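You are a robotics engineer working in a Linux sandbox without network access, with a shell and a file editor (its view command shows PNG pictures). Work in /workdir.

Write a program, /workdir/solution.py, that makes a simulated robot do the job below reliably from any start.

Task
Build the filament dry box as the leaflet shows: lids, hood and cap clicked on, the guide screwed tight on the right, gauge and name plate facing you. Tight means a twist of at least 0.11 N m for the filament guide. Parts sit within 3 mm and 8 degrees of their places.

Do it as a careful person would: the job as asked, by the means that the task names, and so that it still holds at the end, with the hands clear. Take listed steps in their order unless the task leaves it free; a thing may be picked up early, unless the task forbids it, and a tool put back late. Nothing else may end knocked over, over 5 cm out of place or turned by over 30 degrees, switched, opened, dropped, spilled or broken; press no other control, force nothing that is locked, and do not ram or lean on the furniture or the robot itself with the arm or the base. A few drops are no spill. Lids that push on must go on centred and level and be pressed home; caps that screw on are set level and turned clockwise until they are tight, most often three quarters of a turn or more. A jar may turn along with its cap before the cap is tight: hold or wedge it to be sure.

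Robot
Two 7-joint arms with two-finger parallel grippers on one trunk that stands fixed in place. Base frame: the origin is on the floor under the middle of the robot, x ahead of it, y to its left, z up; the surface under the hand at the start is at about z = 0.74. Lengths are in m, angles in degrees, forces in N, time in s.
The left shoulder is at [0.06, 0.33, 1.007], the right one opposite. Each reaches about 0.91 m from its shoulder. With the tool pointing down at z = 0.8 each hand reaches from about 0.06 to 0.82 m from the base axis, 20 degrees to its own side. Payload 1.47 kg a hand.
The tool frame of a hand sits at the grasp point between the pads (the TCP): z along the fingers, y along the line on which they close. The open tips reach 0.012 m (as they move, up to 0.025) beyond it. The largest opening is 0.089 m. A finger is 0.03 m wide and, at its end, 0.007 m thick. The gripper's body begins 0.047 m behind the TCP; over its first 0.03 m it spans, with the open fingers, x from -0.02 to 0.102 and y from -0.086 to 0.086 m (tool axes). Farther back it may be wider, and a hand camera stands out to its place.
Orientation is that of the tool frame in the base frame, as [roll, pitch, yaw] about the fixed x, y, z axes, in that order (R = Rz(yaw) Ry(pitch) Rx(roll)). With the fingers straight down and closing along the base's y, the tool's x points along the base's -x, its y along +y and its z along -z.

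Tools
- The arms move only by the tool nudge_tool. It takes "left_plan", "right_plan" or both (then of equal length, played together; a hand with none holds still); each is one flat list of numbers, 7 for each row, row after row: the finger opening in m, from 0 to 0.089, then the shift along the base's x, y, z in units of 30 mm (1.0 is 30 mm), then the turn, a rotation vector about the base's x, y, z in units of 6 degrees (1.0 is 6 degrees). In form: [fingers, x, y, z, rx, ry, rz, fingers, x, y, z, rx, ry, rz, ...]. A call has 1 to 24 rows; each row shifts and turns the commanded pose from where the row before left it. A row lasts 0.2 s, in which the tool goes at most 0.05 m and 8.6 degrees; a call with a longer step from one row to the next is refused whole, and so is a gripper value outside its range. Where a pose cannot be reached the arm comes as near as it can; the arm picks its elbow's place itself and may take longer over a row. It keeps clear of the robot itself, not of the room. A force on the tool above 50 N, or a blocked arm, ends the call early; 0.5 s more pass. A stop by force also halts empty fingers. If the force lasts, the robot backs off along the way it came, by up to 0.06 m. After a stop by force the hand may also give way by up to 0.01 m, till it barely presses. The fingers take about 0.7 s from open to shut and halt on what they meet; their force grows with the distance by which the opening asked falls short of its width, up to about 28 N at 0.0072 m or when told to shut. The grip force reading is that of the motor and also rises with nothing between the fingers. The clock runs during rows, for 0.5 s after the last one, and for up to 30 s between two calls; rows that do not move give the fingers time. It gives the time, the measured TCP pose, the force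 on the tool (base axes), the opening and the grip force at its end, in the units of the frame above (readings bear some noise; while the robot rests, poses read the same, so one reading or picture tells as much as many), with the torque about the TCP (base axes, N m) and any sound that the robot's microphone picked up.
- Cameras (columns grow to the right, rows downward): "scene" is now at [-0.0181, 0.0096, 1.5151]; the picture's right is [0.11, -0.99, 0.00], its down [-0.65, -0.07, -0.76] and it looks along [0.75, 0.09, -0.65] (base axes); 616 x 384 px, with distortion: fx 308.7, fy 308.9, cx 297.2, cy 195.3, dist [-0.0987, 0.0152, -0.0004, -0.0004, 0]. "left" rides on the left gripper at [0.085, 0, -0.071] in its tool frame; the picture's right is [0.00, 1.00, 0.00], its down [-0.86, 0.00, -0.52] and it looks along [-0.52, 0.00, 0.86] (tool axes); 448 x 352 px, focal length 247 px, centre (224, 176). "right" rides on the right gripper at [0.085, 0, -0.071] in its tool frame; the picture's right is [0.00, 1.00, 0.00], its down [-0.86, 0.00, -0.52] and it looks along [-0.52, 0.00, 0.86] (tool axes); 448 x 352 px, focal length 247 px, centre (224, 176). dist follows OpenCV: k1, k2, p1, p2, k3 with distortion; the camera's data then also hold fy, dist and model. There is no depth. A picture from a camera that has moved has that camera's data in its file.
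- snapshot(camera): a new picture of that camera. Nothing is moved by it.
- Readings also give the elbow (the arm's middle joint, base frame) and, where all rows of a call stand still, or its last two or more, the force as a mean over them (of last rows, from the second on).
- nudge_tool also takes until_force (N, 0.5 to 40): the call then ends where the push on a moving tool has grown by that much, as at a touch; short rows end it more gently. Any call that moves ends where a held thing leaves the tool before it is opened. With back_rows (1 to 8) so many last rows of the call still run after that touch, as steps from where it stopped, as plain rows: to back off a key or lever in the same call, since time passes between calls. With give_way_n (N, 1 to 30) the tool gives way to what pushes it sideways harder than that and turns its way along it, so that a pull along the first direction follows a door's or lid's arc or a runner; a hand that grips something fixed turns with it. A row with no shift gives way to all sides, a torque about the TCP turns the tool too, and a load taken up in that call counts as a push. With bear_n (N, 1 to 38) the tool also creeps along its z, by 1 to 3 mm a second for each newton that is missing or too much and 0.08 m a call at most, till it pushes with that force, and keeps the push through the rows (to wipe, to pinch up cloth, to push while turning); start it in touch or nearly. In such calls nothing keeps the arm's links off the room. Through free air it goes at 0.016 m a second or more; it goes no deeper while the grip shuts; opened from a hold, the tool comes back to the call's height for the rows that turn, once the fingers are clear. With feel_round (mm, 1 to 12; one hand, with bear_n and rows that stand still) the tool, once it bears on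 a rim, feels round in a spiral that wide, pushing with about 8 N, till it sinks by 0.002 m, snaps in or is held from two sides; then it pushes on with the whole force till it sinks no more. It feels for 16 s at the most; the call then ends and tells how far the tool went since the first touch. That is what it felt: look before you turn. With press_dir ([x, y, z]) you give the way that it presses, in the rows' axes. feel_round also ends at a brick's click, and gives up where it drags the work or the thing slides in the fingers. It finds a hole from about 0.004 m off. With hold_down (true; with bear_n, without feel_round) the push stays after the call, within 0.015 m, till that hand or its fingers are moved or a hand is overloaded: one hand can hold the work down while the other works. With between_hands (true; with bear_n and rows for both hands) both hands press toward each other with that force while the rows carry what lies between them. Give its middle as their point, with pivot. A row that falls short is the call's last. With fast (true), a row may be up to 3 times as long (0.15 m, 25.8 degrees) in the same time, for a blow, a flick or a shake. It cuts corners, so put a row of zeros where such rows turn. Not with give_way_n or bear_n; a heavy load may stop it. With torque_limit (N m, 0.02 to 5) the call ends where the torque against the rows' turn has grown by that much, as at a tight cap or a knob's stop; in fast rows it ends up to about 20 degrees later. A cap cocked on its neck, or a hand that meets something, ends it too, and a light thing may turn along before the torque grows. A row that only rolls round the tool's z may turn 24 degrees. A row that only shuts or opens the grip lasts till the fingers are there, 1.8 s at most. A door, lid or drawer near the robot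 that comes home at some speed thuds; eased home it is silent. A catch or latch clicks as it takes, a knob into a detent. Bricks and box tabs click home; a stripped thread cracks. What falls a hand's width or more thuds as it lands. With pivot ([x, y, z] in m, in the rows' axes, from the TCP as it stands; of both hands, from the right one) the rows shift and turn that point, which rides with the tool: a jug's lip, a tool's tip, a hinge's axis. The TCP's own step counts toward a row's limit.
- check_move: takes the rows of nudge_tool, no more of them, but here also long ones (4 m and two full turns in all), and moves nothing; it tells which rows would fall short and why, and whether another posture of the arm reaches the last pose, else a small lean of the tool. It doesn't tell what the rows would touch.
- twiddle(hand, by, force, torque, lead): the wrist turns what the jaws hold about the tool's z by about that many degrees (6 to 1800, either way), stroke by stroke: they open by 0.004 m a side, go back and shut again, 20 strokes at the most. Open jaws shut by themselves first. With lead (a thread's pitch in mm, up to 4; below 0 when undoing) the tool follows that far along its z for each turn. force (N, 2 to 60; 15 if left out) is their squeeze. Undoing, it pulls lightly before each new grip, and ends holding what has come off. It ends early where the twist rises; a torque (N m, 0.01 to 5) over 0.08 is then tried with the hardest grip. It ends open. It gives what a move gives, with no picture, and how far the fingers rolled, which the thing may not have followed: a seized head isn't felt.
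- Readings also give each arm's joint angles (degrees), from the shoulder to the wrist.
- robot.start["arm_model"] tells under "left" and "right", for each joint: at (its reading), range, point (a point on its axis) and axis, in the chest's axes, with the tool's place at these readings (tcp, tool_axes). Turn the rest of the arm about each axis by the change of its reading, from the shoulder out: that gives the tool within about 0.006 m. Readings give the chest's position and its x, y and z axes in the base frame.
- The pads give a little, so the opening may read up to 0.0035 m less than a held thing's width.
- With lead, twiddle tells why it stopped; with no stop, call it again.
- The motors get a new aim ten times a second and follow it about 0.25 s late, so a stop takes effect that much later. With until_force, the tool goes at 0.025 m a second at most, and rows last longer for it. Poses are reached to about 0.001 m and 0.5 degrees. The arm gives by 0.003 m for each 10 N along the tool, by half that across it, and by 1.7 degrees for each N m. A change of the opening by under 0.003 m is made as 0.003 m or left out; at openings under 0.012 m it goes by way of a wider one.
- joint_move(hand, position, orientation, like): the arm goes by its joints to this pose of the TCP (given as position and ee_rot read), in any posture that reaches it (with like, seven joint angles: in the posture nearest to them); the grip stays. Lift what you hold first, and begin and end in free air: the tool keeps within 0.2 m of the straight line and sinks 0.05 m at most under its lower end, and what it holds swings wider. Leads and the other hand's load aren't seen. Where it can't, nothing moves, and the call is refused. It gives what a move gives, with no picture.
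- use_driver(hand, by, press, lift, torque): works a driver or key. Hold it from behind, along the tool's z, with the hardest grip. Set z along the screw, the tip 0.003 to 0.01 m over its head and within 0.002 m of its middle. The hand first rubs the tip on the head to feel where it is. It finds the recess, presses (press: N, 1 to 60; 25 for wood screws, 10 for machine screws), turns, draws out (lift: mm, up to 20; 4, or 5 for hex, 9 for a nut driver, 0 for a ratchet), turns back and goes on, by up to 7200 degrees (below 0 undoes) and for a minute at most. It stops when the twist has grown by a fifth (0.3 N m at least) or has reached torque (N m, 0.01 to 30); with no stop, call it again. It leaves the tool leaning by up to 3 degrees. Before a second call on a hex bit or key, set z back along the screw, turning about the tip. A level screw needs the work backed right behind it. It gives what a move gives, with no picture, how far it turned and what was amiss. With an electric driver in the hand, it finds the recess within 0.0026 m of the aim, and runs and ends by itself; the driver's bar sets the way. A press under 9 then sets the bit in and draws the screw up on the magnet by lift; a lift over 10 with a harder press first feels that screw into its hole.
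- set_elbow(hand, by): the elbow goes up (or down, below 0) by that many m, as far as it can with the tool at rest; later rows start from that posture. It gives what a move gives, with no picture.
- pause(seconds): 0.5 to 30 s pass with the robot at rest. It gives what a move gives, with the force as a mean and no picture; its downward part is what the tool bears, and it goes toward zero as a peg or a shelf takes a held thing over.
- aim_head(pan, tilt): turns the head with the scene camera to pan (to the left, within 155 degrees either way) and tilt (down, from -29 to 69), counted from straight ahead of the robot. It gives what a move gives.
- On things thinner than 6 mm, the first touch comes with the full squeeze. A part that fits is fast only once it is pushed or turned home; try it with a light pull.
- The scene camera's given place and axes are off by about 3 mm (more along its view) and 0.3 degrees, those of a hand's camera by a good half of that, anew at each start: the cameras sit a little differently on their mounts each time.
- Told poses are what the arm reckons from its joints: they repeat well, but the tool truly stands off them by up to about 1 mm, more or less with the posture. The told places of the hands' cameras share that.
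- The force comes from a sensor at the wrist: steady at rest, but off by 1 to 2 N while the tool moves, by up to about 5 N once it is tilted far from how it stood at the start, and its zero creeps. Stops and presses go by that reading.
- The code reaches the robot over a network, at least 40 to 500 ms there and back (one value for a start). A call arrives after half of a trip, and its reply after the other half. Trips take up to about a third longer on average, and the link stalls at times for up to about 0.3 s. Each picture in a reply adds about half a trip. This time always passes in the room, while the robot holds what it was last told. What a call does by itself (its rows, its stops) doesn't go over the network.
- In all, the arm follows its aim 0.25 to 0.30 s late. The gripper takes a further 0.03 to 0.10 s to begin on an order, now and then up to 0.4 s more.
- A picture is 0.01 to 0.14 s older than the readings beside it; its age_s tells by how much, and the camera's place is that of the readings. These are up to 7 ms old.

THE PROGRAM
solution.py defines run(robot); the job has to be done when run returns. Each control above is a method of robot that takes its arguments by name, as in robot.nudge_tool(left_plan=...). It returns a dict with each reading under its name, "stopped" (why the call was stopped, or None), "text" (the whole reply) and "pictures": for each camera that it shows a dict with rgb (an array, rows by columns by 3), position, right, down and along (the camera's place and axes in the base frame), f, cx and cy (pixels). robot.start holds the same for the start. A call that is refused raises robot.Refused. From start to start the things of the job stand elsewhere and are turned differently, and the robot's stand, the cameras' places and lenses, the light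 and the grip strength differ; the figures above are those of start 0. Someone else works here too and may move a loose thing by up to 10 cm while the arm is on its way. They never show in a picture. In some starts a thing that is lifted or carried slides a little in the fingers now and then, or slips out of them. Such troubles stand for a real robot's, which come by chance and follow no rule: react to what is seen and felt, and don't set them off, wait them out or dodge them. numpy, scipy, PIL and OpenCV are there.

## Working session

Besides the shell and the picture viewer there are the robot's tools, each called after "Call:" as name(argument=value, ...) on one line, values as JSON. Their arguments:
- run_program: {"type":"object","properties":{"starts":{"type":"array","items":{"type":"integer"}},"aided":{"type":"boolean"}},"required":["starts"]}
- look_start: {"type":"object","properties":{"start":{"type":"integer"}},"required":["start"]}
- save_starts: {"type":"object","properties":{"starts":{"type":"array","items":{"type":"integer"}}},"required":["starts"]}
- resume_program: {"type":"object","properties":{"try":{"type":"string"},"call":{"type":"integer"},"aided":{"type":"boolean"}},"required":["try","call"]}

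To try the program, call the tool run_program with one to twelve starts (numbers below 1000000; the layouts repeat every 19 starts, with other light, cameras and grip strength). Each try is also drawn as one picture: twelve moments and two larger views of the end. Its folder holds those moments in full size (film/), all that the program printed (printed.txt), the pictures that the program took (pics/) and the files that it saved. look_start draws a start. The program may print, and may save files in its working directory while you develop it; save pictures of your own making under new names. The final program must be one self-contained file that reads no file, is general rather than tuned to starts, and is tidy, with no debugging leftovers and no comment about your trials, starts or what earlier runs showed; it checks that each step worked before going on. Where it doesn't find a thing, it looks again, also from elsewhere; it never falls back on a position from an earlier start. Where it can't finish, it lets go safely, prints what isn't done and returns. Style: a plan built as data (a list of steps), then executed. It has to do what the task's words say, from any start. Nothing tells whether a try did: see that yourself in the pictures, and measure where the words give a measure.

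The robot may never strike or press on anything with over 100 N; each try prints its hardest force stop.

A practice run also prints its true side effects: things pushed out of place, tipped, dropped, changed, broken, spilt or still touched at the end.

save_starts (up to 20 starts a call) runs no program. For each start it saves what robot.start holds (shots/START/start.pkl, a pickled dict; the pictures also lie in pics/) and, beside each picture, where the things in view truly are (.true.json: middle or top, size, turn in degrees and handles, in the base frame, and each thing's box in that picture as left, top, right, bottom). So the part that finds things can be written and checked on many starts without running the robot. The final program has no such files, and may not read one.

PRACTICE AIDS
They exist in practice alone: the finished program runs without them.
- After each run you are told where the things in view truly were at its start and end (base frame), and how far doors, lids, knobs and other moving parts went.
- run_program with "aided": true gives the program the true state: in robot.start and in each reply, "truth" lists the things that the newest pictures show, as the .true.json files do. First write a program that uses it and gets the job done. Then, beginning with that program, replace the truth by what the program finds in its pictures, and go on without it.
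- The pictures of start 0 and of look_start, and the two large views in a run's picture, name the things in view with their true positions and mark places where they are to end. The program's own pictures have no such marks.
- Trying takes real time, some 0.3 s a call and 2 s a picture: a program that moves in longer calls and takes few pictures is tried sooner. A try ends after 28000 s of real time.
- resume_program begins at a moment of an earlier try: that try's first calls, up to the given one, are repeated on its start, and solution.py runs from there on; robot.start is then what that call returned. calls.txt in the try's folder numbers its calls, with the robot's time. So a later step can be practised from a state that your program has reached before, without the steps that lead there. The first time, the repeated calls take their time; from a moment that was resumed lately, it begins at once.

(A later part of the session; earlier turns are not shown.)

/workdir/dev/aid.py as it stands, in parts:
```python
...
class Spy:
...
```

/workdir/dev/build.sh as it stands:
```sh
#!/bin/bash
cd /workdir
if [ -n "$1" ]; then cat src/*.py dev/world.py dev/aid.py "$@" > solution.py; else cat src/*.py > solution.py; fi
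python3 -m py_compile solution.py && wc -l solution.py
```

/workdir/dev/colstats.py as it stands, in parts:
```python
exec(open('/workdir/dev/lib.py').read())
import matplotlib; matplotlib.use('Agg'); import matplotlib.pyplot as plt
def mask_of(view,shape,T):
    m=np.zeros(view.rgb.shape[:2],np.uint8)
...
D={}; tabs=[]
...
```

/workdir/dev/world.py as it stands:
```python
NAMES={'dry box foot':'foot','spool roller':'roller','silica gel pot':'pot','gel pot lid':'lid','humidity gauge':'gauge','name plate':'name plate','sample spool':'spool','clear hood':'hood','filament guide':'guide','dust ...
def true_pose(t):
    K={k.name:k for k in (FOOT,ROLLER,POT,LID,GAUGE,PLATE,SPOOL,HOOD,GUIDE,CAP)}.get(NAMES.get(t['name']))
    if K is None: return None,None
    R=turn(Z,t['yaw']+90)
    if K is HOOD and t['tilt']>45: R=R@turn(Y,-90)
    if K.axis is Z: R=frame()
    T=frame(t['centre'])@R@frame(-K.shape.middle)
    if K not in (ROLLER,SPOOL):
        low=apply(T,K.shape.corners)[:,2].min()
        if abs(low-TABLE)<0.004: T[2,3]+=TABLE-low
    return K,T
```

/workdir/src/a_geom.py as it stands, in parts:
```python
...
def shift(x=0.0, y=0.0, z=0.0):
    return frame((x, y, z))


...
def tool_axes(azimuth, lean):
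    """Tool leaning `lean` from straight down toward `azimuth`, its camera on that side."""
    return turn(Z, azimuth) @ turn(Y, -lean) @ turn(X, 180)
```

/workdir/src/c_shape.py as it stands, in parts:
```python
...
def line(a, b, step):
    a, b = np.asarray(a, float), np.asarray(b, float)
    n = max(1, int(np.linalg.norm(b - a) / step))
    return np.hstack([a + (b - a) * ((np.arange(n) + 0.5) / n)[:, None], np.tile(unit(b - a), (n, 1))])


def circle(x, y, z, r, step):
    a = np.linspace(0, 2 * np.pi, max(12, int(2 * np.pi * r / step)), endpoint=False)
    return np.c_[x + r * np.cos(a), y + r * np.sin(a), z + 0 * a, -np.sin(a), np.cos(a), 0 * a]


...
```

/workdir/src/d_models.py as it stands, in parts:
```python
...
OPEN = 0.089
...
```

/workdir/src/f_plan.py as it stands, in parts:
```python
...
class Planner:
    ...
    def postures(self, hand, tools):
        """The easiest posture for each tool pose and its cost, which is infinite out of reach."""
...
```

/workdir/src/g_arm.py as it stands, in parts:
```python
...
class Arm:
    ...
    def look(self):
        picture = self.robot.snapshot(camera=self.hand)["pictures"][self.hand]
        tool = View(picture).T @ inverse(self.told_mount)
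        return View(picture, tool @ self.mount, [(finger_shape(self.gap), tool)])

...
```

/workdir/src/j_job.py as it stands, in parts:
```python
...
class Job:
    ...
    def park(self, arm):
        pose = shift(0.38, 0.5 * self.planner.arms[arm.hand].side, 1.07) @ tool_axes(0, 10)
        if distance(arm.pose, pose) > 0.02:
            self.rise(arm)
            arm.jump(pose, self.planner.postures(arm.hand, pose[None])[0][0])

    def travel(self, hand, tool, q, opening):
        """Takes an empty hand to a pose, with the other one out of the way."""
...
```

View /tmp/s.png

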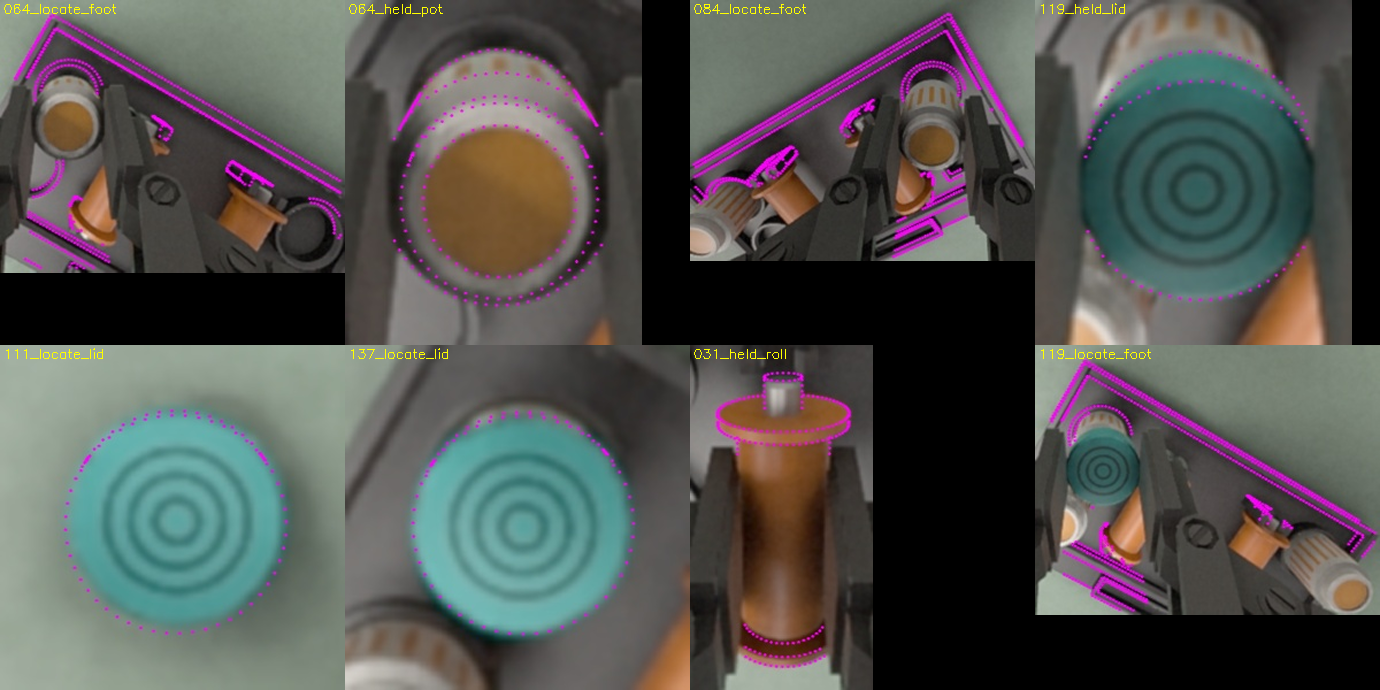

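```bash
cd /workdir && python3 - <<'E'
p='dev/colstats.py'; s=open(p).read()
s=s.replace("import matplotlib; matplotlib.use('Agg'); import matplotlib.pyplot as plt\n","")
s=s[:s.index("fig,ax=")]+'''im=np.full((560,1200,3),255,np.uint8)
C={'table':(0,255,0),'roller':(0,140,255),'pot':(255,0,255),'lid':(200,200,0),'gauge':(170,170,170),'name plate':(0,200,200),'spool':(0,110,0),'guide':(255,0,0),'cap':(0,0,255),'foot':(0,0,0),'hood':(255,255,255)}
for o in (0,600):
    for g in np.arange(-1.5,2.01,.5):
        cv2.line(im,(int(o+260+g*160),0),(int(o+260+g*160),560),(220,220,220)); cv2.line(im,(o,int(280-g*160)),(o+600,int(280-g*160)),(220,220,220)); cv2.putText(im,str(g),(int(o+260+g*160),555),0,.4,(0,0,0)); cv2.putText(im,str(g),(o,int(280-g*160)),0,.4,(0,0,0))
for k,v in D.items():
    if k=='hood': continue
    v=np.vstack(v)
    for a,b,l in v[np.random.permutation(len(v))[:700]]: cv2.circle(im,(int(260+a*160),int(280-b*160)),1,C[k],-1); cv2.circle(im,(int(860+a*160),int(280-l*160)),1,C[k],-1)
    print(k,np.percentile(v,[5,50,95],axis=0).T.round(2).tolist())
cv2.imwrite('/tmp/s.png',im)
'''
open(p,'w').write(s)
E
python3 dev/colstats.py
cat > dev/main2.py <<'E'
VERBOSE=False
def run(robot):
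    robot=Spy(robot); job=Job(robot); out=[]
    for h,arm in job.arms.items():
        sg=1 if h=='left' else -1
        for x,y in ((.58,.12),(.76,.25),(.56,.46)):
            T=shift(x-.036,y*sg,1.04)@tool_axes(0,31); job.travel(h,T,job.planner.postures(h,T[None])[0][0],OPEN); v=arm.look(); out.append(dict(hand=h,pic=LOG['pic'],tool=v.blockers[0][1],gap=arm.gap,truth=LOG['last']))
    job.park(job.arms['right']); robot.snapshot(camera='scene'); out.append(dict(hand='scene',pic=LOG['pic'],truth=LOG['last']))
    pickle.dump(out,open('survey.pkl','wb'))
E
dev/build.sh dev/main2.py
```

```text
[[ 94. 112.  94.]
 [122. 156. 136.]
 [ 91. 113.  96.]
 [102. 121. 103.]
 [102. 127. 108.]
 [102. 119.  98.]
 [118. 143. 125.]
 [ 94. 112.  95.]
 [104. 130. 108.]
 [105. 120. 101.]
 [105. 127. 105.]
 [ 84. 104.  89.]
 [123. 136. 110.]]
[-0.18 -0.17] [0.04 0.03]
table [[-0.02, -0.0, 0.17], [-0.02, -0.0, 0.15], [-0.4, -0.0, 0.18]]
roller [[0.33, 0.81, 0.88], [-0.84, -0.67, 0.08], [-0.67, -0.19, 0.04]]
pot [[0.12, 0.25, 0.61], [-0.61, 0.05, 0.11], [-0.35, 0.08, 0.48]]
gauge [[0.08, 0.17, 0.2], [0.01, 0.1, 0.13], [-0.27, 0.27, 0.69]]
spool [[-1.31, -0.58, 0.1], [-0.7, -0.4, 0.09], [-1.89, -0.96, -0.34]]
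lid [[-1.09, -0.78, -0.27], [0.04, 0.13, 0.15], [-0.92, -0.24, -0.0]]
foot [[0.1, 0.18, 0.22], [0.08, 0.17, 0.2], [-1.52, -0.88, -0.4]]
name plate [[0.17, 0.33, 0.36], [-1.3, -0.93, -0.28], [-0.63, -0.11, 0.23]]
guide [[-0.46, -0.34, -0.02], [0.31, 0.69, 0.79], [-0.93, -0.44, -0.03]]
cap [[0.27, 1.14, 1.37], [-0.02, 0.08, 0.16], [-0.98, -0.42, -0.12]]
1142 solution.py
```

View /tmp/s.png

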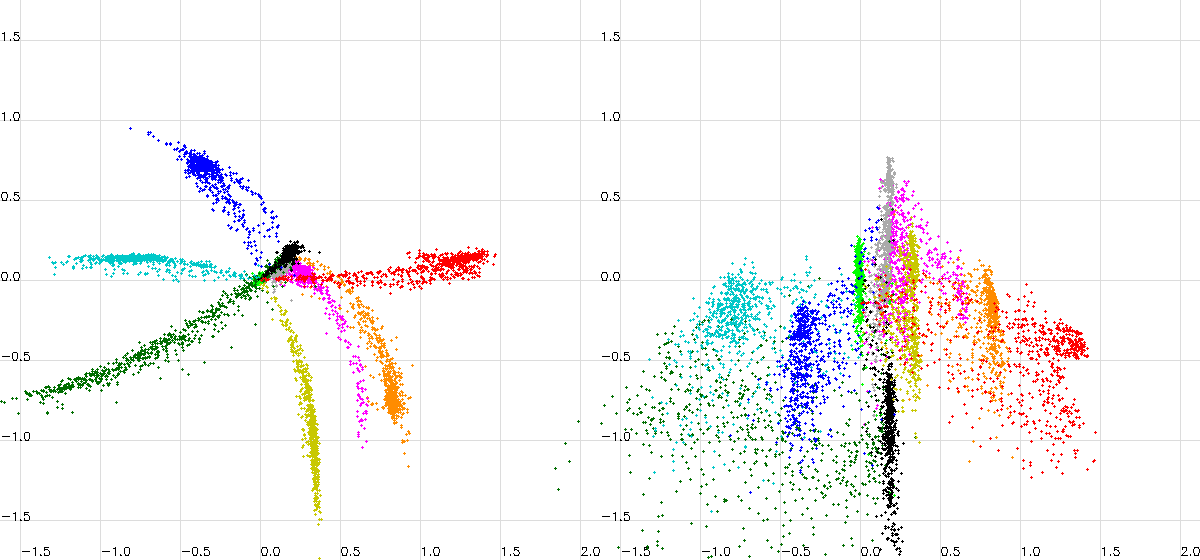

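Call:
run_program(starts=[19,20,21,22,23,24,25,26,27,28], aided=true)

```text
start 19: the program ran to its end; ended at 31 s after 22 calls; force stops 0; side effects: none; picture: runs/008_start19/film.png
truly, at the start (base frame, m): spool roller middle [0.478, 0.131, 0.763], turned -95.0 degrees; spool roller middle [0.473, 0.061, 0.763], turned -95.0 degrees; silica gel pot middle [0.621, 0.263, 0.76], turned 141.0 degrees; silica gel pot middle [0.621, 0.355, 0.76], turned 167.0 degrees; silica gel pot middle [0.776, -0.013, 0.76], turned 50.0 degrees; humidity gauge middle [0.479, -0.017, 0.756], turned 158.0 degrees; name plate middle [0.471, -0.158, 0.752], turned 4.0 degrees; sample spool middle [0.73, 0.197, 0.806], turned -74.0 degrees; gel pot lid middle [0.514, 0.253, 0.745], turned -49.0 degrees; gel pot lid middle [0.514, 0.312, 0.745], turned -88.0 degrees; gel pot lid middle [0.484, 0.386, 0.745], turned -168.0 degrees; clear hood middle [0.72, -0.271, 0.789], turned 43.0 degrees; filament guide middle [0.47, -0.269, 0.755], turned -162.0 degrees; dust cap middle [0.521, -0.264, 0.748], turned -90.0 degrees; roller holder middle [0.476, 0.097, 0.751], turned -95.0 degrees; dry box foot middle [0.65, 0.0, 0.756], turned -90.0 degrees
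truly, at the end (base frame, m): spool roller middle [0.478, 0.131, 0.763], turned -95.0 degrees; spool roller middle [0.473, 0.061, 0.763], turned -95.0 degrees; silica gel pot middle [0.621, 0.263, 0.76], turned 141.0 degrees; silica gel pot middle [0.621, 0.355, 0.76], turned 167.0 degrees; silica gel pot middle [0.776, -0.013, 0.76], turned 50.0 degrees; humidity gauge middle [0.479, -0.017, 0.756], turned 158.0 degrees; name plate middle [0.471, -0.158, 0.752], turned 4.0 degrees; sample spool middle [0.73, 0.197, 0.806], turned -74.0 degrees; gel pot lid middle [0.514, 0.253, 0.745], turned -49.0 degrees; gel pot lid middle [0.514, 0.312, 0.745], turned -88.0 degrees; gel pot lid middle [0.484, 0.386, 0.745], turned -168.0 degrees; clear hood middle [0.72, -0.271, 0.789], turned 43.0 degrees; filament guide middle [0.47, -0.269, 0.755], turned -162.0 degrees; dust cap middle [0.521, -0.264, 0.748], turned -90.0 degrees

start 20: the program ran to its end; ended at 37 s after 22 calls; force stops 0; side effects: none; picture: runs/008_start20/film.png
truly, at the start (base frame, m): spool roller middle [0.669, -0.003, 0.763], turned -87.0 degrees; spool roller middle [0.673, -0.073, 0.763], turned -87.0 degrees; silica gel pot middle [0.609, 0.086, 0.76], turned -112.0 degrees; silica gel pot middle [0.617, 0.255, 0.76], turned -105.0 degrees; silica gel pot middle [0.773, 0.286, 0.76], turned -153.0 degrees; humidity gauge middle [0.634, -0.16, 0.756], turned 59.0 degrees; name plate middle [0.746, -0.262, 0.752], turned 160.0 degrees; sample spool middle [0.768, 0.134, 0.806], turned -110.0 degrees; gel pot lid middle [0.596, 0.031, 0.745], turned 177.0 degrees; gel pot lid middle [0.69, 0.097, 0.745], turned -176.0 degrees; gel pot lid middle [0.62, 0.144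, 0.745], turned 84.0 degrees; clear hood middle [0.857, -0.373, 0.826], turned -97.0 degrees; filament guide middle [0.666, -0.244, 0.755], turned 90.0 degrees; dust cap middle [0.647, -0.289, 0.748], turned -105.0 degrees; roller holder middle [0.671, -0.037, 0.751], turned -87.0 degrees; spool holder middle [0.768, 0.134, 0.753], turned -110.0 degrees
truly, at the end (base frame, m): spool roller middle [0.669, -0.003, 0.763], turned -87.0 degrees; spool roller middle [0.673, -0.073, 0.763], turned -87.0 degrees; silica gel pot middle [0.609, 0.086, 0.76], turned -112.0 degrees; silica gel pot middle [0.617, 0.255, 0.76], turned -105.0 degrees; silica gel pot middle [0.773, 0.286, 0.76], turned -153.0 degrees; humidity gauge middle [0.634, -0.16, 0.756], turned 59.0 degrees; name plate middle [0.746, -0.262, 0.752], turned 160.0 degrees; sample spool middle [0.768, 0.134, 0.806], turned -110.0 degrees; gel pot lid middle [0.596, 0.031, 0.745], turned 177.0 degrees; gel pot lid middle [0.69, 0.097, 0.745], turned -176.0 degrees; gel pot lid middle [0.62, 0.144, 0.745], turned 84.0 degrees; clear hood middle [0.857, -0.373, 0.826], turned -97.0 degrees; filament guide middle [0.666, -0.244, 0.755], turned 90.0 degrees; dust cap middle [0.647, -0.289, 0.748], turned -105.0 degrees

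start 21: the program ran to its end; ended at 30 s after 22 calls; force stops 0; side effects: none; picture: runs/008_start21/film.png
truly, at the start (base frame, m): spool roller middle [0.568, 0.117, 0.763], turned -111.0 degrees; spool roller middle [0.542, 0.052, 0.763], turned -111.0 degrees; silica gel pot middle [0.659, -0.101, 0.76], turned 151.0 degrees; silica gel pot middle [0.623, 0.506, 0.76], turned 158.0 degrees; silica gel pot middle [0.714, 0.365, 0.76], turned -105.0 degrees; humidity gauge middle [0.59, -0.031, 0.756], turned 99.0 degrees; name plate middle [0.477, -0.073, 0.752], turned 125.0 degrees; sample spool middle [0.843, 0.17, 0.806], turned -55.0 degrees; gel pot lid middle [0.685, 0.23, 0.745], turned 136.0 degrees; gel pot lid middle [0.617, 0.289, 0.745], turned -41.0 degrees; gel pot lid middle [0.539, 0.265, 0.745], turned 110.0 degrees; clear hood middle [0.677, -0.268, 0.789], turned -64.0 degrees; filament guide middle [0.514, -0.26, 0.755], turned 11.0 degrees; dust cap middle [0.516, -0.33, 0.748], turned 35.0 degrees; roller holder middle [0.555, 0.085, 0.751], turned -111.0 degrees; dry box foot middle [0.7, 0.05, 0.756], turned -90.0 degrees
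truly, at the end (base frame, m): spool roller middle [0.568, 0.117, 0.763], turned -111.0 degrees; spool roller middle [0.542, 0.052, 0.763], turned -111.0 degrees; silica gel pot middle [0.659, -0.101, 0.76], turned 151.0 degrees; silica gel pot middle [0.623, 0.506, 0.76], turned 158.0 degrees; silica gel pot middle [0.714, 0.365, 0.76], turned -105.0 degrees; humidity gauge middle [0.59, -0.031, 0.756], turned 99.0 degrees; name plate middle [0.477, -0.073, 0.752], turned 125.0 degrees; sample spool middle [0.843, 0.17, 0.806], turned -55.0 degrees; gel pot lid middle [0.685, 0.23, 0.745], turned 136.0 degrees; gel pot lid middle [0.617, 0.289, 0.745], turned -41.0 degrees; gel pot lid middle [0.539, 0.265, 0.745], turned 110.0 degrees; clear hood middle [0.677, -0.268, 0.789], turned -64.0 degrees; filament guide middle [0.514, -0.26, 0.755], turned 11.0 degrees; dust cap middle [0.516, -0.33, 0.748], turned 35.0 degrees

start 22: the program ran to its end; ended at 32 s after 22 calls; force stops 0; side effects: none; picture: runs/008_start22/film.png
truly, at the start (base frame, m): spool roller middle [0.619, 0.083, 0.763], turned -96.0 degrees; spool roller middle [0.612, 0.013, 0.763], turned -96.0 degrees; silica gel pot middle [0.693, 0.389, 0.76], turned 37.0 degrees; silica gel pot middle [0.571, 0.264, 0.76], turned 90.0 degrees; silica gel pot middle [0.914, 0.306, 0.76], turned -177.0 degrees; humidity gauge middle [0.726, -0.1, 0.756], turned -1.0 degrees; name plate middle [0.549, -0.077, 0.752], turned -45.0 degrees; sample spool middle [0.741, 0.252, 0.806], turned -111.0 degrees; gel pot lid middle [0.6, 0.197, 0.745], turned 40.0 degrees; gel pot lid middle [0.655, 0.287, 0.745], turned 107.0 degrees; gel pot lid middle [0.601, 0.353, 0.745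], turned -141.0 degrees; clear hood middle [0.762, -0.288, 0.789], turned -21.0 degrees; filament guide middle [0.603, -0.152, 0.755], turned -41.0 degrees; dust cap middle [0.559, -0.221, 0.748], turned 19.0 degrees; roller holder middle [0.615, 0.049, 0.751], turned -96.0 degrees; dry box foot middle [0.75, 0.05, 0.756], turned -90.0 degrees
truly, at the end (base frame, m): spool roller middle [0.619, 0.083, 0.763], turned -96.0 degrees; spool roller middle [0.612, 0.013, 0.763], turned -96.0 degrees; silica gel pot middle [0.693, 0.389, 0.76], turned 37.0 degrees; silica gel pot middle [0.571, 0.264, 0.76], turned 90.0 degrees; silica gel pot middle [0.914, 0.306, 0.76], turned -177.0 degrees; humidity gauge middle [0.726, -0.1, 0.756], turned -1.0 degrees; name plate middle [0.549, -0.077, 0.752], turned -45.0 degrees; sample spool middle [0.741, 0.252, 0.806], turned -111.0 degrees; gel pot lid middle [0.6, 0.197, 0.745], turned 40.0 degrees; gel pot lid middle [0.655, 0.287, 0.745], turned 107.0 degrees; gel pot lid middle [0.601, 0.353, 0.745], turned -141.0 degrees; clear hood middle [0.762, -0.288, 0.789], turned -21.0 degrees; filament guide middle [0.603, -0.152, 0.755], turned -41.0 degrees; dust cap middle [0.559, -0.221, 0.748], turned 19.0 degrees

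start 23: the program ran to its end; ended at 36 s after 22 calls; force stops 0; side effects: none; picture: runs/008_start23/film.png
truly, at the start (base frame, m): spool roller middle [0.578, 0.064, 0.763], turned -85.0 degrees; spool roller middle [0.584, -0.006, 0.763], turned -85.0 degrees; silica gel pot middle [0.538, 0.418, 0.76], turned -99.0 degrees; silica gel pot middle [0.619, 0.221, 0.76], turned 151.0 degrees; silica gel pot middle [0.67, 0.41, 0.76], turned -34.0 degrees; humidity gauge middle [0.556, -0.156, 0.756], turned 151.0 degrees; name plate middle [0.623, -0.271, 0.752], turned -41.0 degrees; sample spool middle [0.851, 0.268, 0.806], turned -109.0 degrees; gel pot lid middle [0.76, 0.199, 0.745], turned -100.0 degrees; gel pot lid middle [0.671, 0.279, 0.745], turned 127.0 degrees; gel pot lid middle [0.739, 0.288, 0.745], turned 52.0 degrees; clear hood middle [0.781, -0.295, 0.789], turned -110.0 degrees; filament guide middle [0.587, -0.34, 0.755], turned 93.0 degrees; dust cap middle [0.6, -0.206, 0.748], turned -142.0 degrees; roller holder middle [0.581, 0.029, 0.751], turned -85.0 degrees; dry box foot middle [0.75, 0.05, 0.756], turned -90.0 degrees
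truly, at the end (base frame, m): spool roller middle [0.578, 0.064, 0.763], turned -85.0 degrees; spool roller middle [0.584, -0.006, 0.763], turned -85.0 degrees; silica gel pot middle [0.538, 0.418, 0.76], turned -99.0 degrees; silica gel pot middle [0.619, 0.221, 0.76], turned 151.0 degrees; silica gel pot middle [0.67, 0.41, 0.76], turned -34.0 degrees; humidity gauge middle [0.556, -0.156, 0.756], turned 151.0 degrees; name plate middle [0.623, -0.271, 0.752], turned -41.0 degrees; sample spool middle [0.851, 0.268, 0.806], turned -109.0 degrees; gel pot lid middle [0.76, 0.199, 0.745], turned -100.0 degrees; gel pot lid middle [0.671, 0.279, 0.745], turned 127.0 degrees; gel pot lid middle [0.739, 0.288, 0.745], turned 52.0 degrees; clear hood middle [0.781, -0.295, 0.789], turned -110.0 degrees; filament guide middle [0.587, -0.34, 0.755], turned 93.0 degrees; dust cap middle [0.6, -0.206, 0.748], turned -142.0 degrees

start 24: the program ran to its end; ended at 33 s after 22 calls; force stops 0; side effects: none; picture: runs/008_start24/film.png
truly, at the start (base frame, m): spool roller middle [0.521, 0.168, 0.763], turned -108.0 degrees; spool roller middle [0.499, 0.101, 0.763], turned -108.0 degrees; silica gel pot middle [0.444, -0.058, 0.76], turned 143.0 degrees; silica gel pot middle [0.527, 0.412, 0.76], turned -72.0 degrees; silica gel pot middle [0.429, 0.324, 0.76], turned -158.0 degrees; humidity gauge middle [0.519, -0.044, 0.756], turned -174.0 degrees; name plate middle [0.581, -0.044, 0.752], turned 29.0 degrees; sample spool middle [0.798, 0.209, 0.806], turned -123.0 degrees; gel pot lid middle [0.58, 0.287, 0.745], turned -78.0 degrees; gel pot lid middle [0.493, 0.312, 0.745], turned 70.0 degrees; gel pot lid middle [0.495,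 0.491, 0.745], turned -166.0 degrees; clear hood middle [0.638, -0.167, 0.789], turned -175.0 degrees; filament guide middle [0.47, -0.227, 0.755], turned -47.0 degrees; dust cap middle [0.707, -0.303, 0.748], turned -19.0 degrees; roller holder middle [0.51, 0.135, 0.751], turned -108.0 degrees; dry box foot middle [0.65, 0.1, 0.756], turned -90.0 degrees
truly, at the end (base frame, m): spool roller middle [0.521, 0.168, 0.763], turned -108.0 degrees; spool roller middle [0.499, 0.101, 0.763], turned -108.0 degrees; silica gel pot middle [0.444, -0.058, 0.76], turned 143.0 degrees; silica gel pot middle [0.527, 0.412, 0.76], turned -72.0 degrees; silica gel pot middle [0.429, 0.324, 0.76], turned -158.0 degrees; humidity gauge middle [0.519, -0.044, 0.756], turned -174.0 degrees; name plate middle [0.581, -0.044, 0.752], turned 29.0 degrees; sample spool middle [0.798, 0.209, 0.806], turned -123.0 degrees; gel pot lid middle [0.58, 0.287, 0.745], turned -78.0 degrees; gel pot lid middle [0.493, 0.312, 0.745], turned 70.0 degrees; gel pot lid middle [0.495, 0.491, 0.745], turned -166.0 degrees; clear hood middle [0.638, -0.167, 0.789], turned -175.0 degrees; filament guide middle [0.47, -0.227, 0.755], turned -47.0 degrees; dust cap middle [0.707, -0.303, 0.748], turned -19.0 degrees

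start 25: the program ran to its end; ended at 44 s after 22 calls; force stops 0; side effects: none; picture: runs/008_start25/film.png
truly, at the start (base frame, m): spool roller middle [0.489, 0.006, 0.763], turned -96.0 degrees; spool roller middle [0.481, -0.063, 0.763], turned -96.0 degrees; silica gel pot middle [0.552, 0.265, 0.76], turned -161.0 degrees; silica gel pot middle [0.831, 0.059, 0.76], turned 22.0 degrees; silica gel pot middle [0.574, 0.11, 0.76], turned -20.0 degrees; humidity gauge middle [0.464, -0.172, 0.756], turned -168.0 degrees; name plate middle [0.51, -0.135, 0.752], turned 171.0 degrees; sample spool middle [0.662, 0.2, 0.806], turned -87.0 degrees; gel pot lid middle [0.517, 0.091, 0.745], turned 104.0 degrees; gel pot lid middle [0.579, 0.198, 0.745], turned -173.0 degrees; gel pot lid middle [0.486, 0.296, 0.745], turned -152.0 degrees; clear hood middle [0.729, -0.308, 0.789], turned 159.0 degrees; filament guide middle [0.537, -0.191, 0.755], turned 107.0 degrees; dust cap middle [0.535, -0.274, 0.748], turned 13.0 degrees; spool holder middle [0.662, 0.2, 0.753], turned -87.0 degrees; roller holder middle [0.485, -0.028, 0.751], turned -96.0 degrees
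truly, at the end (base frame, m): spool roller middle [0.489, 0.006, 0.763], turned -96.0 degrees; spool roller middle [0.481, -0.063, 0.763], turned -96.0 degrees; silica gel pot middle [0.552, 0.265, 0.76], turned -161.0 degrees; silica gel pot middle [0.831, 0.059, 0.76], turned 22.0 degrees; silica gel pot middle [0.574, 0.11, 0.76], turned -20.0 degrees; humidity gauge middle [0.464, -0.172, 0.756], turned -168.0 degrees; name plate middle [0.51, -0.135, 0.752], turned 171.0 degrees; sample spool middle [0.662, 0.2, 0.806], turned -87.0 degrees; gel pot lid middle [0.517, 0.091, 0.745], turned 104.0 degrees; gel pot lid middle [0.579, 0.198, 0.745], turned -173.0 degrees; gel pot lid middle [0.486, 0.296, 0.745], turned -152.0 degrees; clear hood middle [0.729, -0.308, 0.789], turned 159.0 degrees; filament guide middle [0.537, -0.191, 0.755], turned 107.0 degrees; dust cap middle [0.535, -0.274, 0.748], turned 13.0 degrees

start 26: the program ran to its end; ended at 34 s after 22 calls; force stops 0; side effects: none; picture: runs/008_start26/film.png
truly, at the start (base frame, m): spool roller middle [0.484, 0.143, 0.763], turned -91.0 degrees; spool roller middle [0.482, 0.073, 0.763], turned -91.0 degrees; silica gel pot middle [0.776, 0.271, 0.76], turned -129.0 degrees; silica gel pot middle [0.509, 0.223, 0.76], turned 172.0 degrees; silica gel pot middle [0.441, 0.284, 0.76], turned -94.0 degrees; humidity gauge middle [0.554, 0.06, 0.756], turned -104.0 degrees; name plate middle [0.572, -0.11, 0.752], turned 125.0 degrees; sample spool middle [0.695, 0.346, 0.806], turned -109.0 degrees; gel pot lid middle [0.613, 0.31, 0.745], turned -98.0 degrees; gel pot lid middle [0.601, 0.377, 0.745], turned -140.0 degrees; gel pot lid middle [0.593, 0.492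, 0.745], turned -4.0 degrees; clear hood middle [0.706, -0.146, 0.789], turned -94.0 degrees; filament guide middle [0.571, -0.046, 0.755], turned 104.0 degrees; dust cap middle [0.518, -0.127, 0.748], turned -39.0 degrees; roller holder middle [0.483, 0.109, 0.751], turned -91.0 degrees; dry box foot middle [0.65, 0.1, 0.756], turned -90.0 degrees
truly, at the end (base frame, m): spool roller middle [0.484, 0.143, 0.763], turned -91.0 degrees; spool roller middle [0.482, 0.073, 0.763], turned -91.0 degrees; silica gel pot middle [0.776, 0.271, 0.76], turned -129.0 degrees; silica gel pot middle [0.509, 0.223, 0.76], turned 172.0 degrees; silica gel pot middle [0.441, 0.284, 0.76], turned -94.0 degrees; humidity gauge middle [0.554, 0.06, 0.756], turned -104.0 degrees; name plate middle [0.572, -0.11, 0.752], turned 125.0 degrees; sample spool middle [0.695, 0.346, 0.806], turned -109.0 degrees; gel pot lid middle [0.613, 0.31, 0.745], turned -98.0 degrees; gel pot lid middle [0.601, 0.377, 0.745], turned -140.0 degrees; gel pot lid middle [0.593, 0.492, 0.745], turned -4.0 degrees; clear hood middle [0.706, -0.146, 0.789], turned -94.0 degrees; filament guide middle [0.571, -0.046, 0.755], turned 104.0 degrees; dust cap middle [0.518, -0.127, 0.748], turned -39.0 degrees

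start 27: the program ran to its end; ended at 29 s after 22 calls; force stops 0; side effects: none; picture: runs/008_start27/film.png
truly, at the start (base frame, m): spool roller middle [0.487, 0.139, 0.763], turned -83.0 degrees; spool roller middle [0.495, 0.07, 0.763], turned -83.0 degrees; silica gel pot middle [0.609, 0.344, 0.76], turned 105.0 degrees; silica gel pot middle [0.501, 0.409, 0.76], turned -175.0 degrees; humidity gauge middle [0.443, -0.008, 0.756], turned 153.0 degrees; name plate middle [0.471, -0.06, 0.752], turned 138.0 degrees; sample spool middle [0.685, 0.348, 0.806], turned -89.0 degrees; gel pot lid middle [0.5, 0.278, 0.745], turned -33.0 degrees; gel pot lid middle [0.556, 0.363, 0.745], turned -169.0 degrees; gel pot lid middle [0.6, 0.484, 0.745], turned 34.0 degrees; clear hood middle [0.71, -0.179, 0.789], turned 180.0 degrees; filament guide middle [0.493, -0.119, 0.755], turned -67.0 degrees; dust cap middle [0.519, -0.206, 0.748], turned -107.0 degrees; roller holder middle [0.491, 0.105, 0.751], turned -83.0 degrees; dry box foot middle [0.65, 0.1, 0.756], turned -90.0 degrees; spool holder middle [0.685, 0.348, 0.753], turned -89.0 degrees
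truly, at the end (base frame, m): spool roller middle [0.487, 0.139, 0.763], turned -83.0 degrees; spool roller middle [0.495, 0.07, 0.763], turned -83.0 degrees; silica gel pot middle [0.609, 0.344, 0.76], turned 105.0 degrees; silica gel pot middle [0.501, 0.409, 0.76], turned -175.0 degrees; silica gel pot middle [0.751, 0.39, 0.76], turned 121.0 degrees; humidity gauge middle [0.443, -0.008, 0.756], turned 153.0 degrees; name plate middle [0.471, -0.06, 0.752], turned 138.0 degrees; sample spool middle [0.685, 0.348, 0.806], turned -89.0 degrees; gel pot lid middle [0.5, 0.278, 0.745], turned -33.0 degrees; gel pot lid middle [0.556, 0.363, 0.745], turned -169.0 degrees; gel pot lid middle [0.6, 0.484, 0.745], turned 34.0 degrees; clear hood middle [0.71, -0.179, 0.789], turned 180.0 degrees; filament guide middle [0.493, -0.119, 0.755], turned -67.0 degrees; dust cap middle [0.519, -0.206, 0.748], turned -107.0 degrees

start 28: the program ran to its end; ended at 31 s after 22 calls; force stops 0; side effects: none; picture: runs/008_start28/film.png
truly, at the start (base frame, m): spool roller middle [0.486, 0.006, 0.763], turned -87.0 degrees; spool roller middle [0.49, -0.064, 0.763], turned -87.0 degrees; silica gel pot middle [0.6, -0.127, 0.76], turned 174.0 degrees; silica gel pot middle [0.537, 0.157, 0.76], turned -5.0 degrees; humidity gauge middle [0.497, -0.126, 0.756], turned 38.0 degrees; name plate middle [0.558, -0.196, 0.752], turned -10.0 degrees; sample spool middle [0.657, 0.248, 0.806], turned -89.0 degrees; gel pot lid middle [0.471, 0.175, 0.745], turned -141.0 degrees; gel pot lid middle [0.547, 0.308, 0.745], turned 88.0 degrees; gel pot lid middle [0.598, 0.469, 0.745], turned -71.0 degrees; clear hood middle [0.73, -0.185, 0.789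], turned 92.0 degrees; filament guide middle [0.559, -0.277, 0.755], turned -101.0 degrees; dust cap middle [0.66, -0.346, 0.748], turned -36.0 degrees; spool holder middle [0.657, 0.248, 0.753], turned -89.0 degrees; roller holder middle [0.488, -0.029, 0.751], turned -87.0 degrees; dry box foot middle [0.65, 0.05, 0.756], turned -90.0 degrees
truly, at the end (base frame, m): spool roller middle [0.486, 0.006, 0.763], turned -87.0 degrees; spool roller middle [0.49, -0.064, 0.763], turned -87.0 degrees; silica gel pot middle [0.6, -0.127, 0.76], turned 174.0 degrees; silica gel pot middle [0.72, 0.279, 0.76], turned 96.0 degrees; silica gel pot middle [0.537, 0.157, 0.76], turned -5.0 degrees; humidity gauge middle [0.497, -0.126, 0.756], turned 38.0 degrees; name plate middle [0.558, -0.196, 0.752], turned -10.0 degrees; sample spool middle [0.657, 0.248, 0.806], turned -89.0 degrees; gel pot lid middle [0.471, 0.175, 0.745], turned -141.0 degrees; gel pot lid middle [0.547, 0.308, 0.745], turned 88.0 degrees; gel pot lid middle [0.598, 0.469, 0.745], turned -71.0 degrees; clear hood middle [0.73, -0.185, 0.789], turned 92.0 degrees; filament guide middle [0.559, -0.277, 0.755], turned -101.0 degrees; dust cap middle [0.66, -0.346, 0.748], turned -36.0 degrees
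```

```bash
ls /workdir/runs
```

```text
002_start17
003_start0
004_start0
005_start0
006_start0
007_start0
008_start19
008_start20
008_start21
008_start22
008_start23
008_start24
008_start25
008_start26
008_start27
008_start28
```

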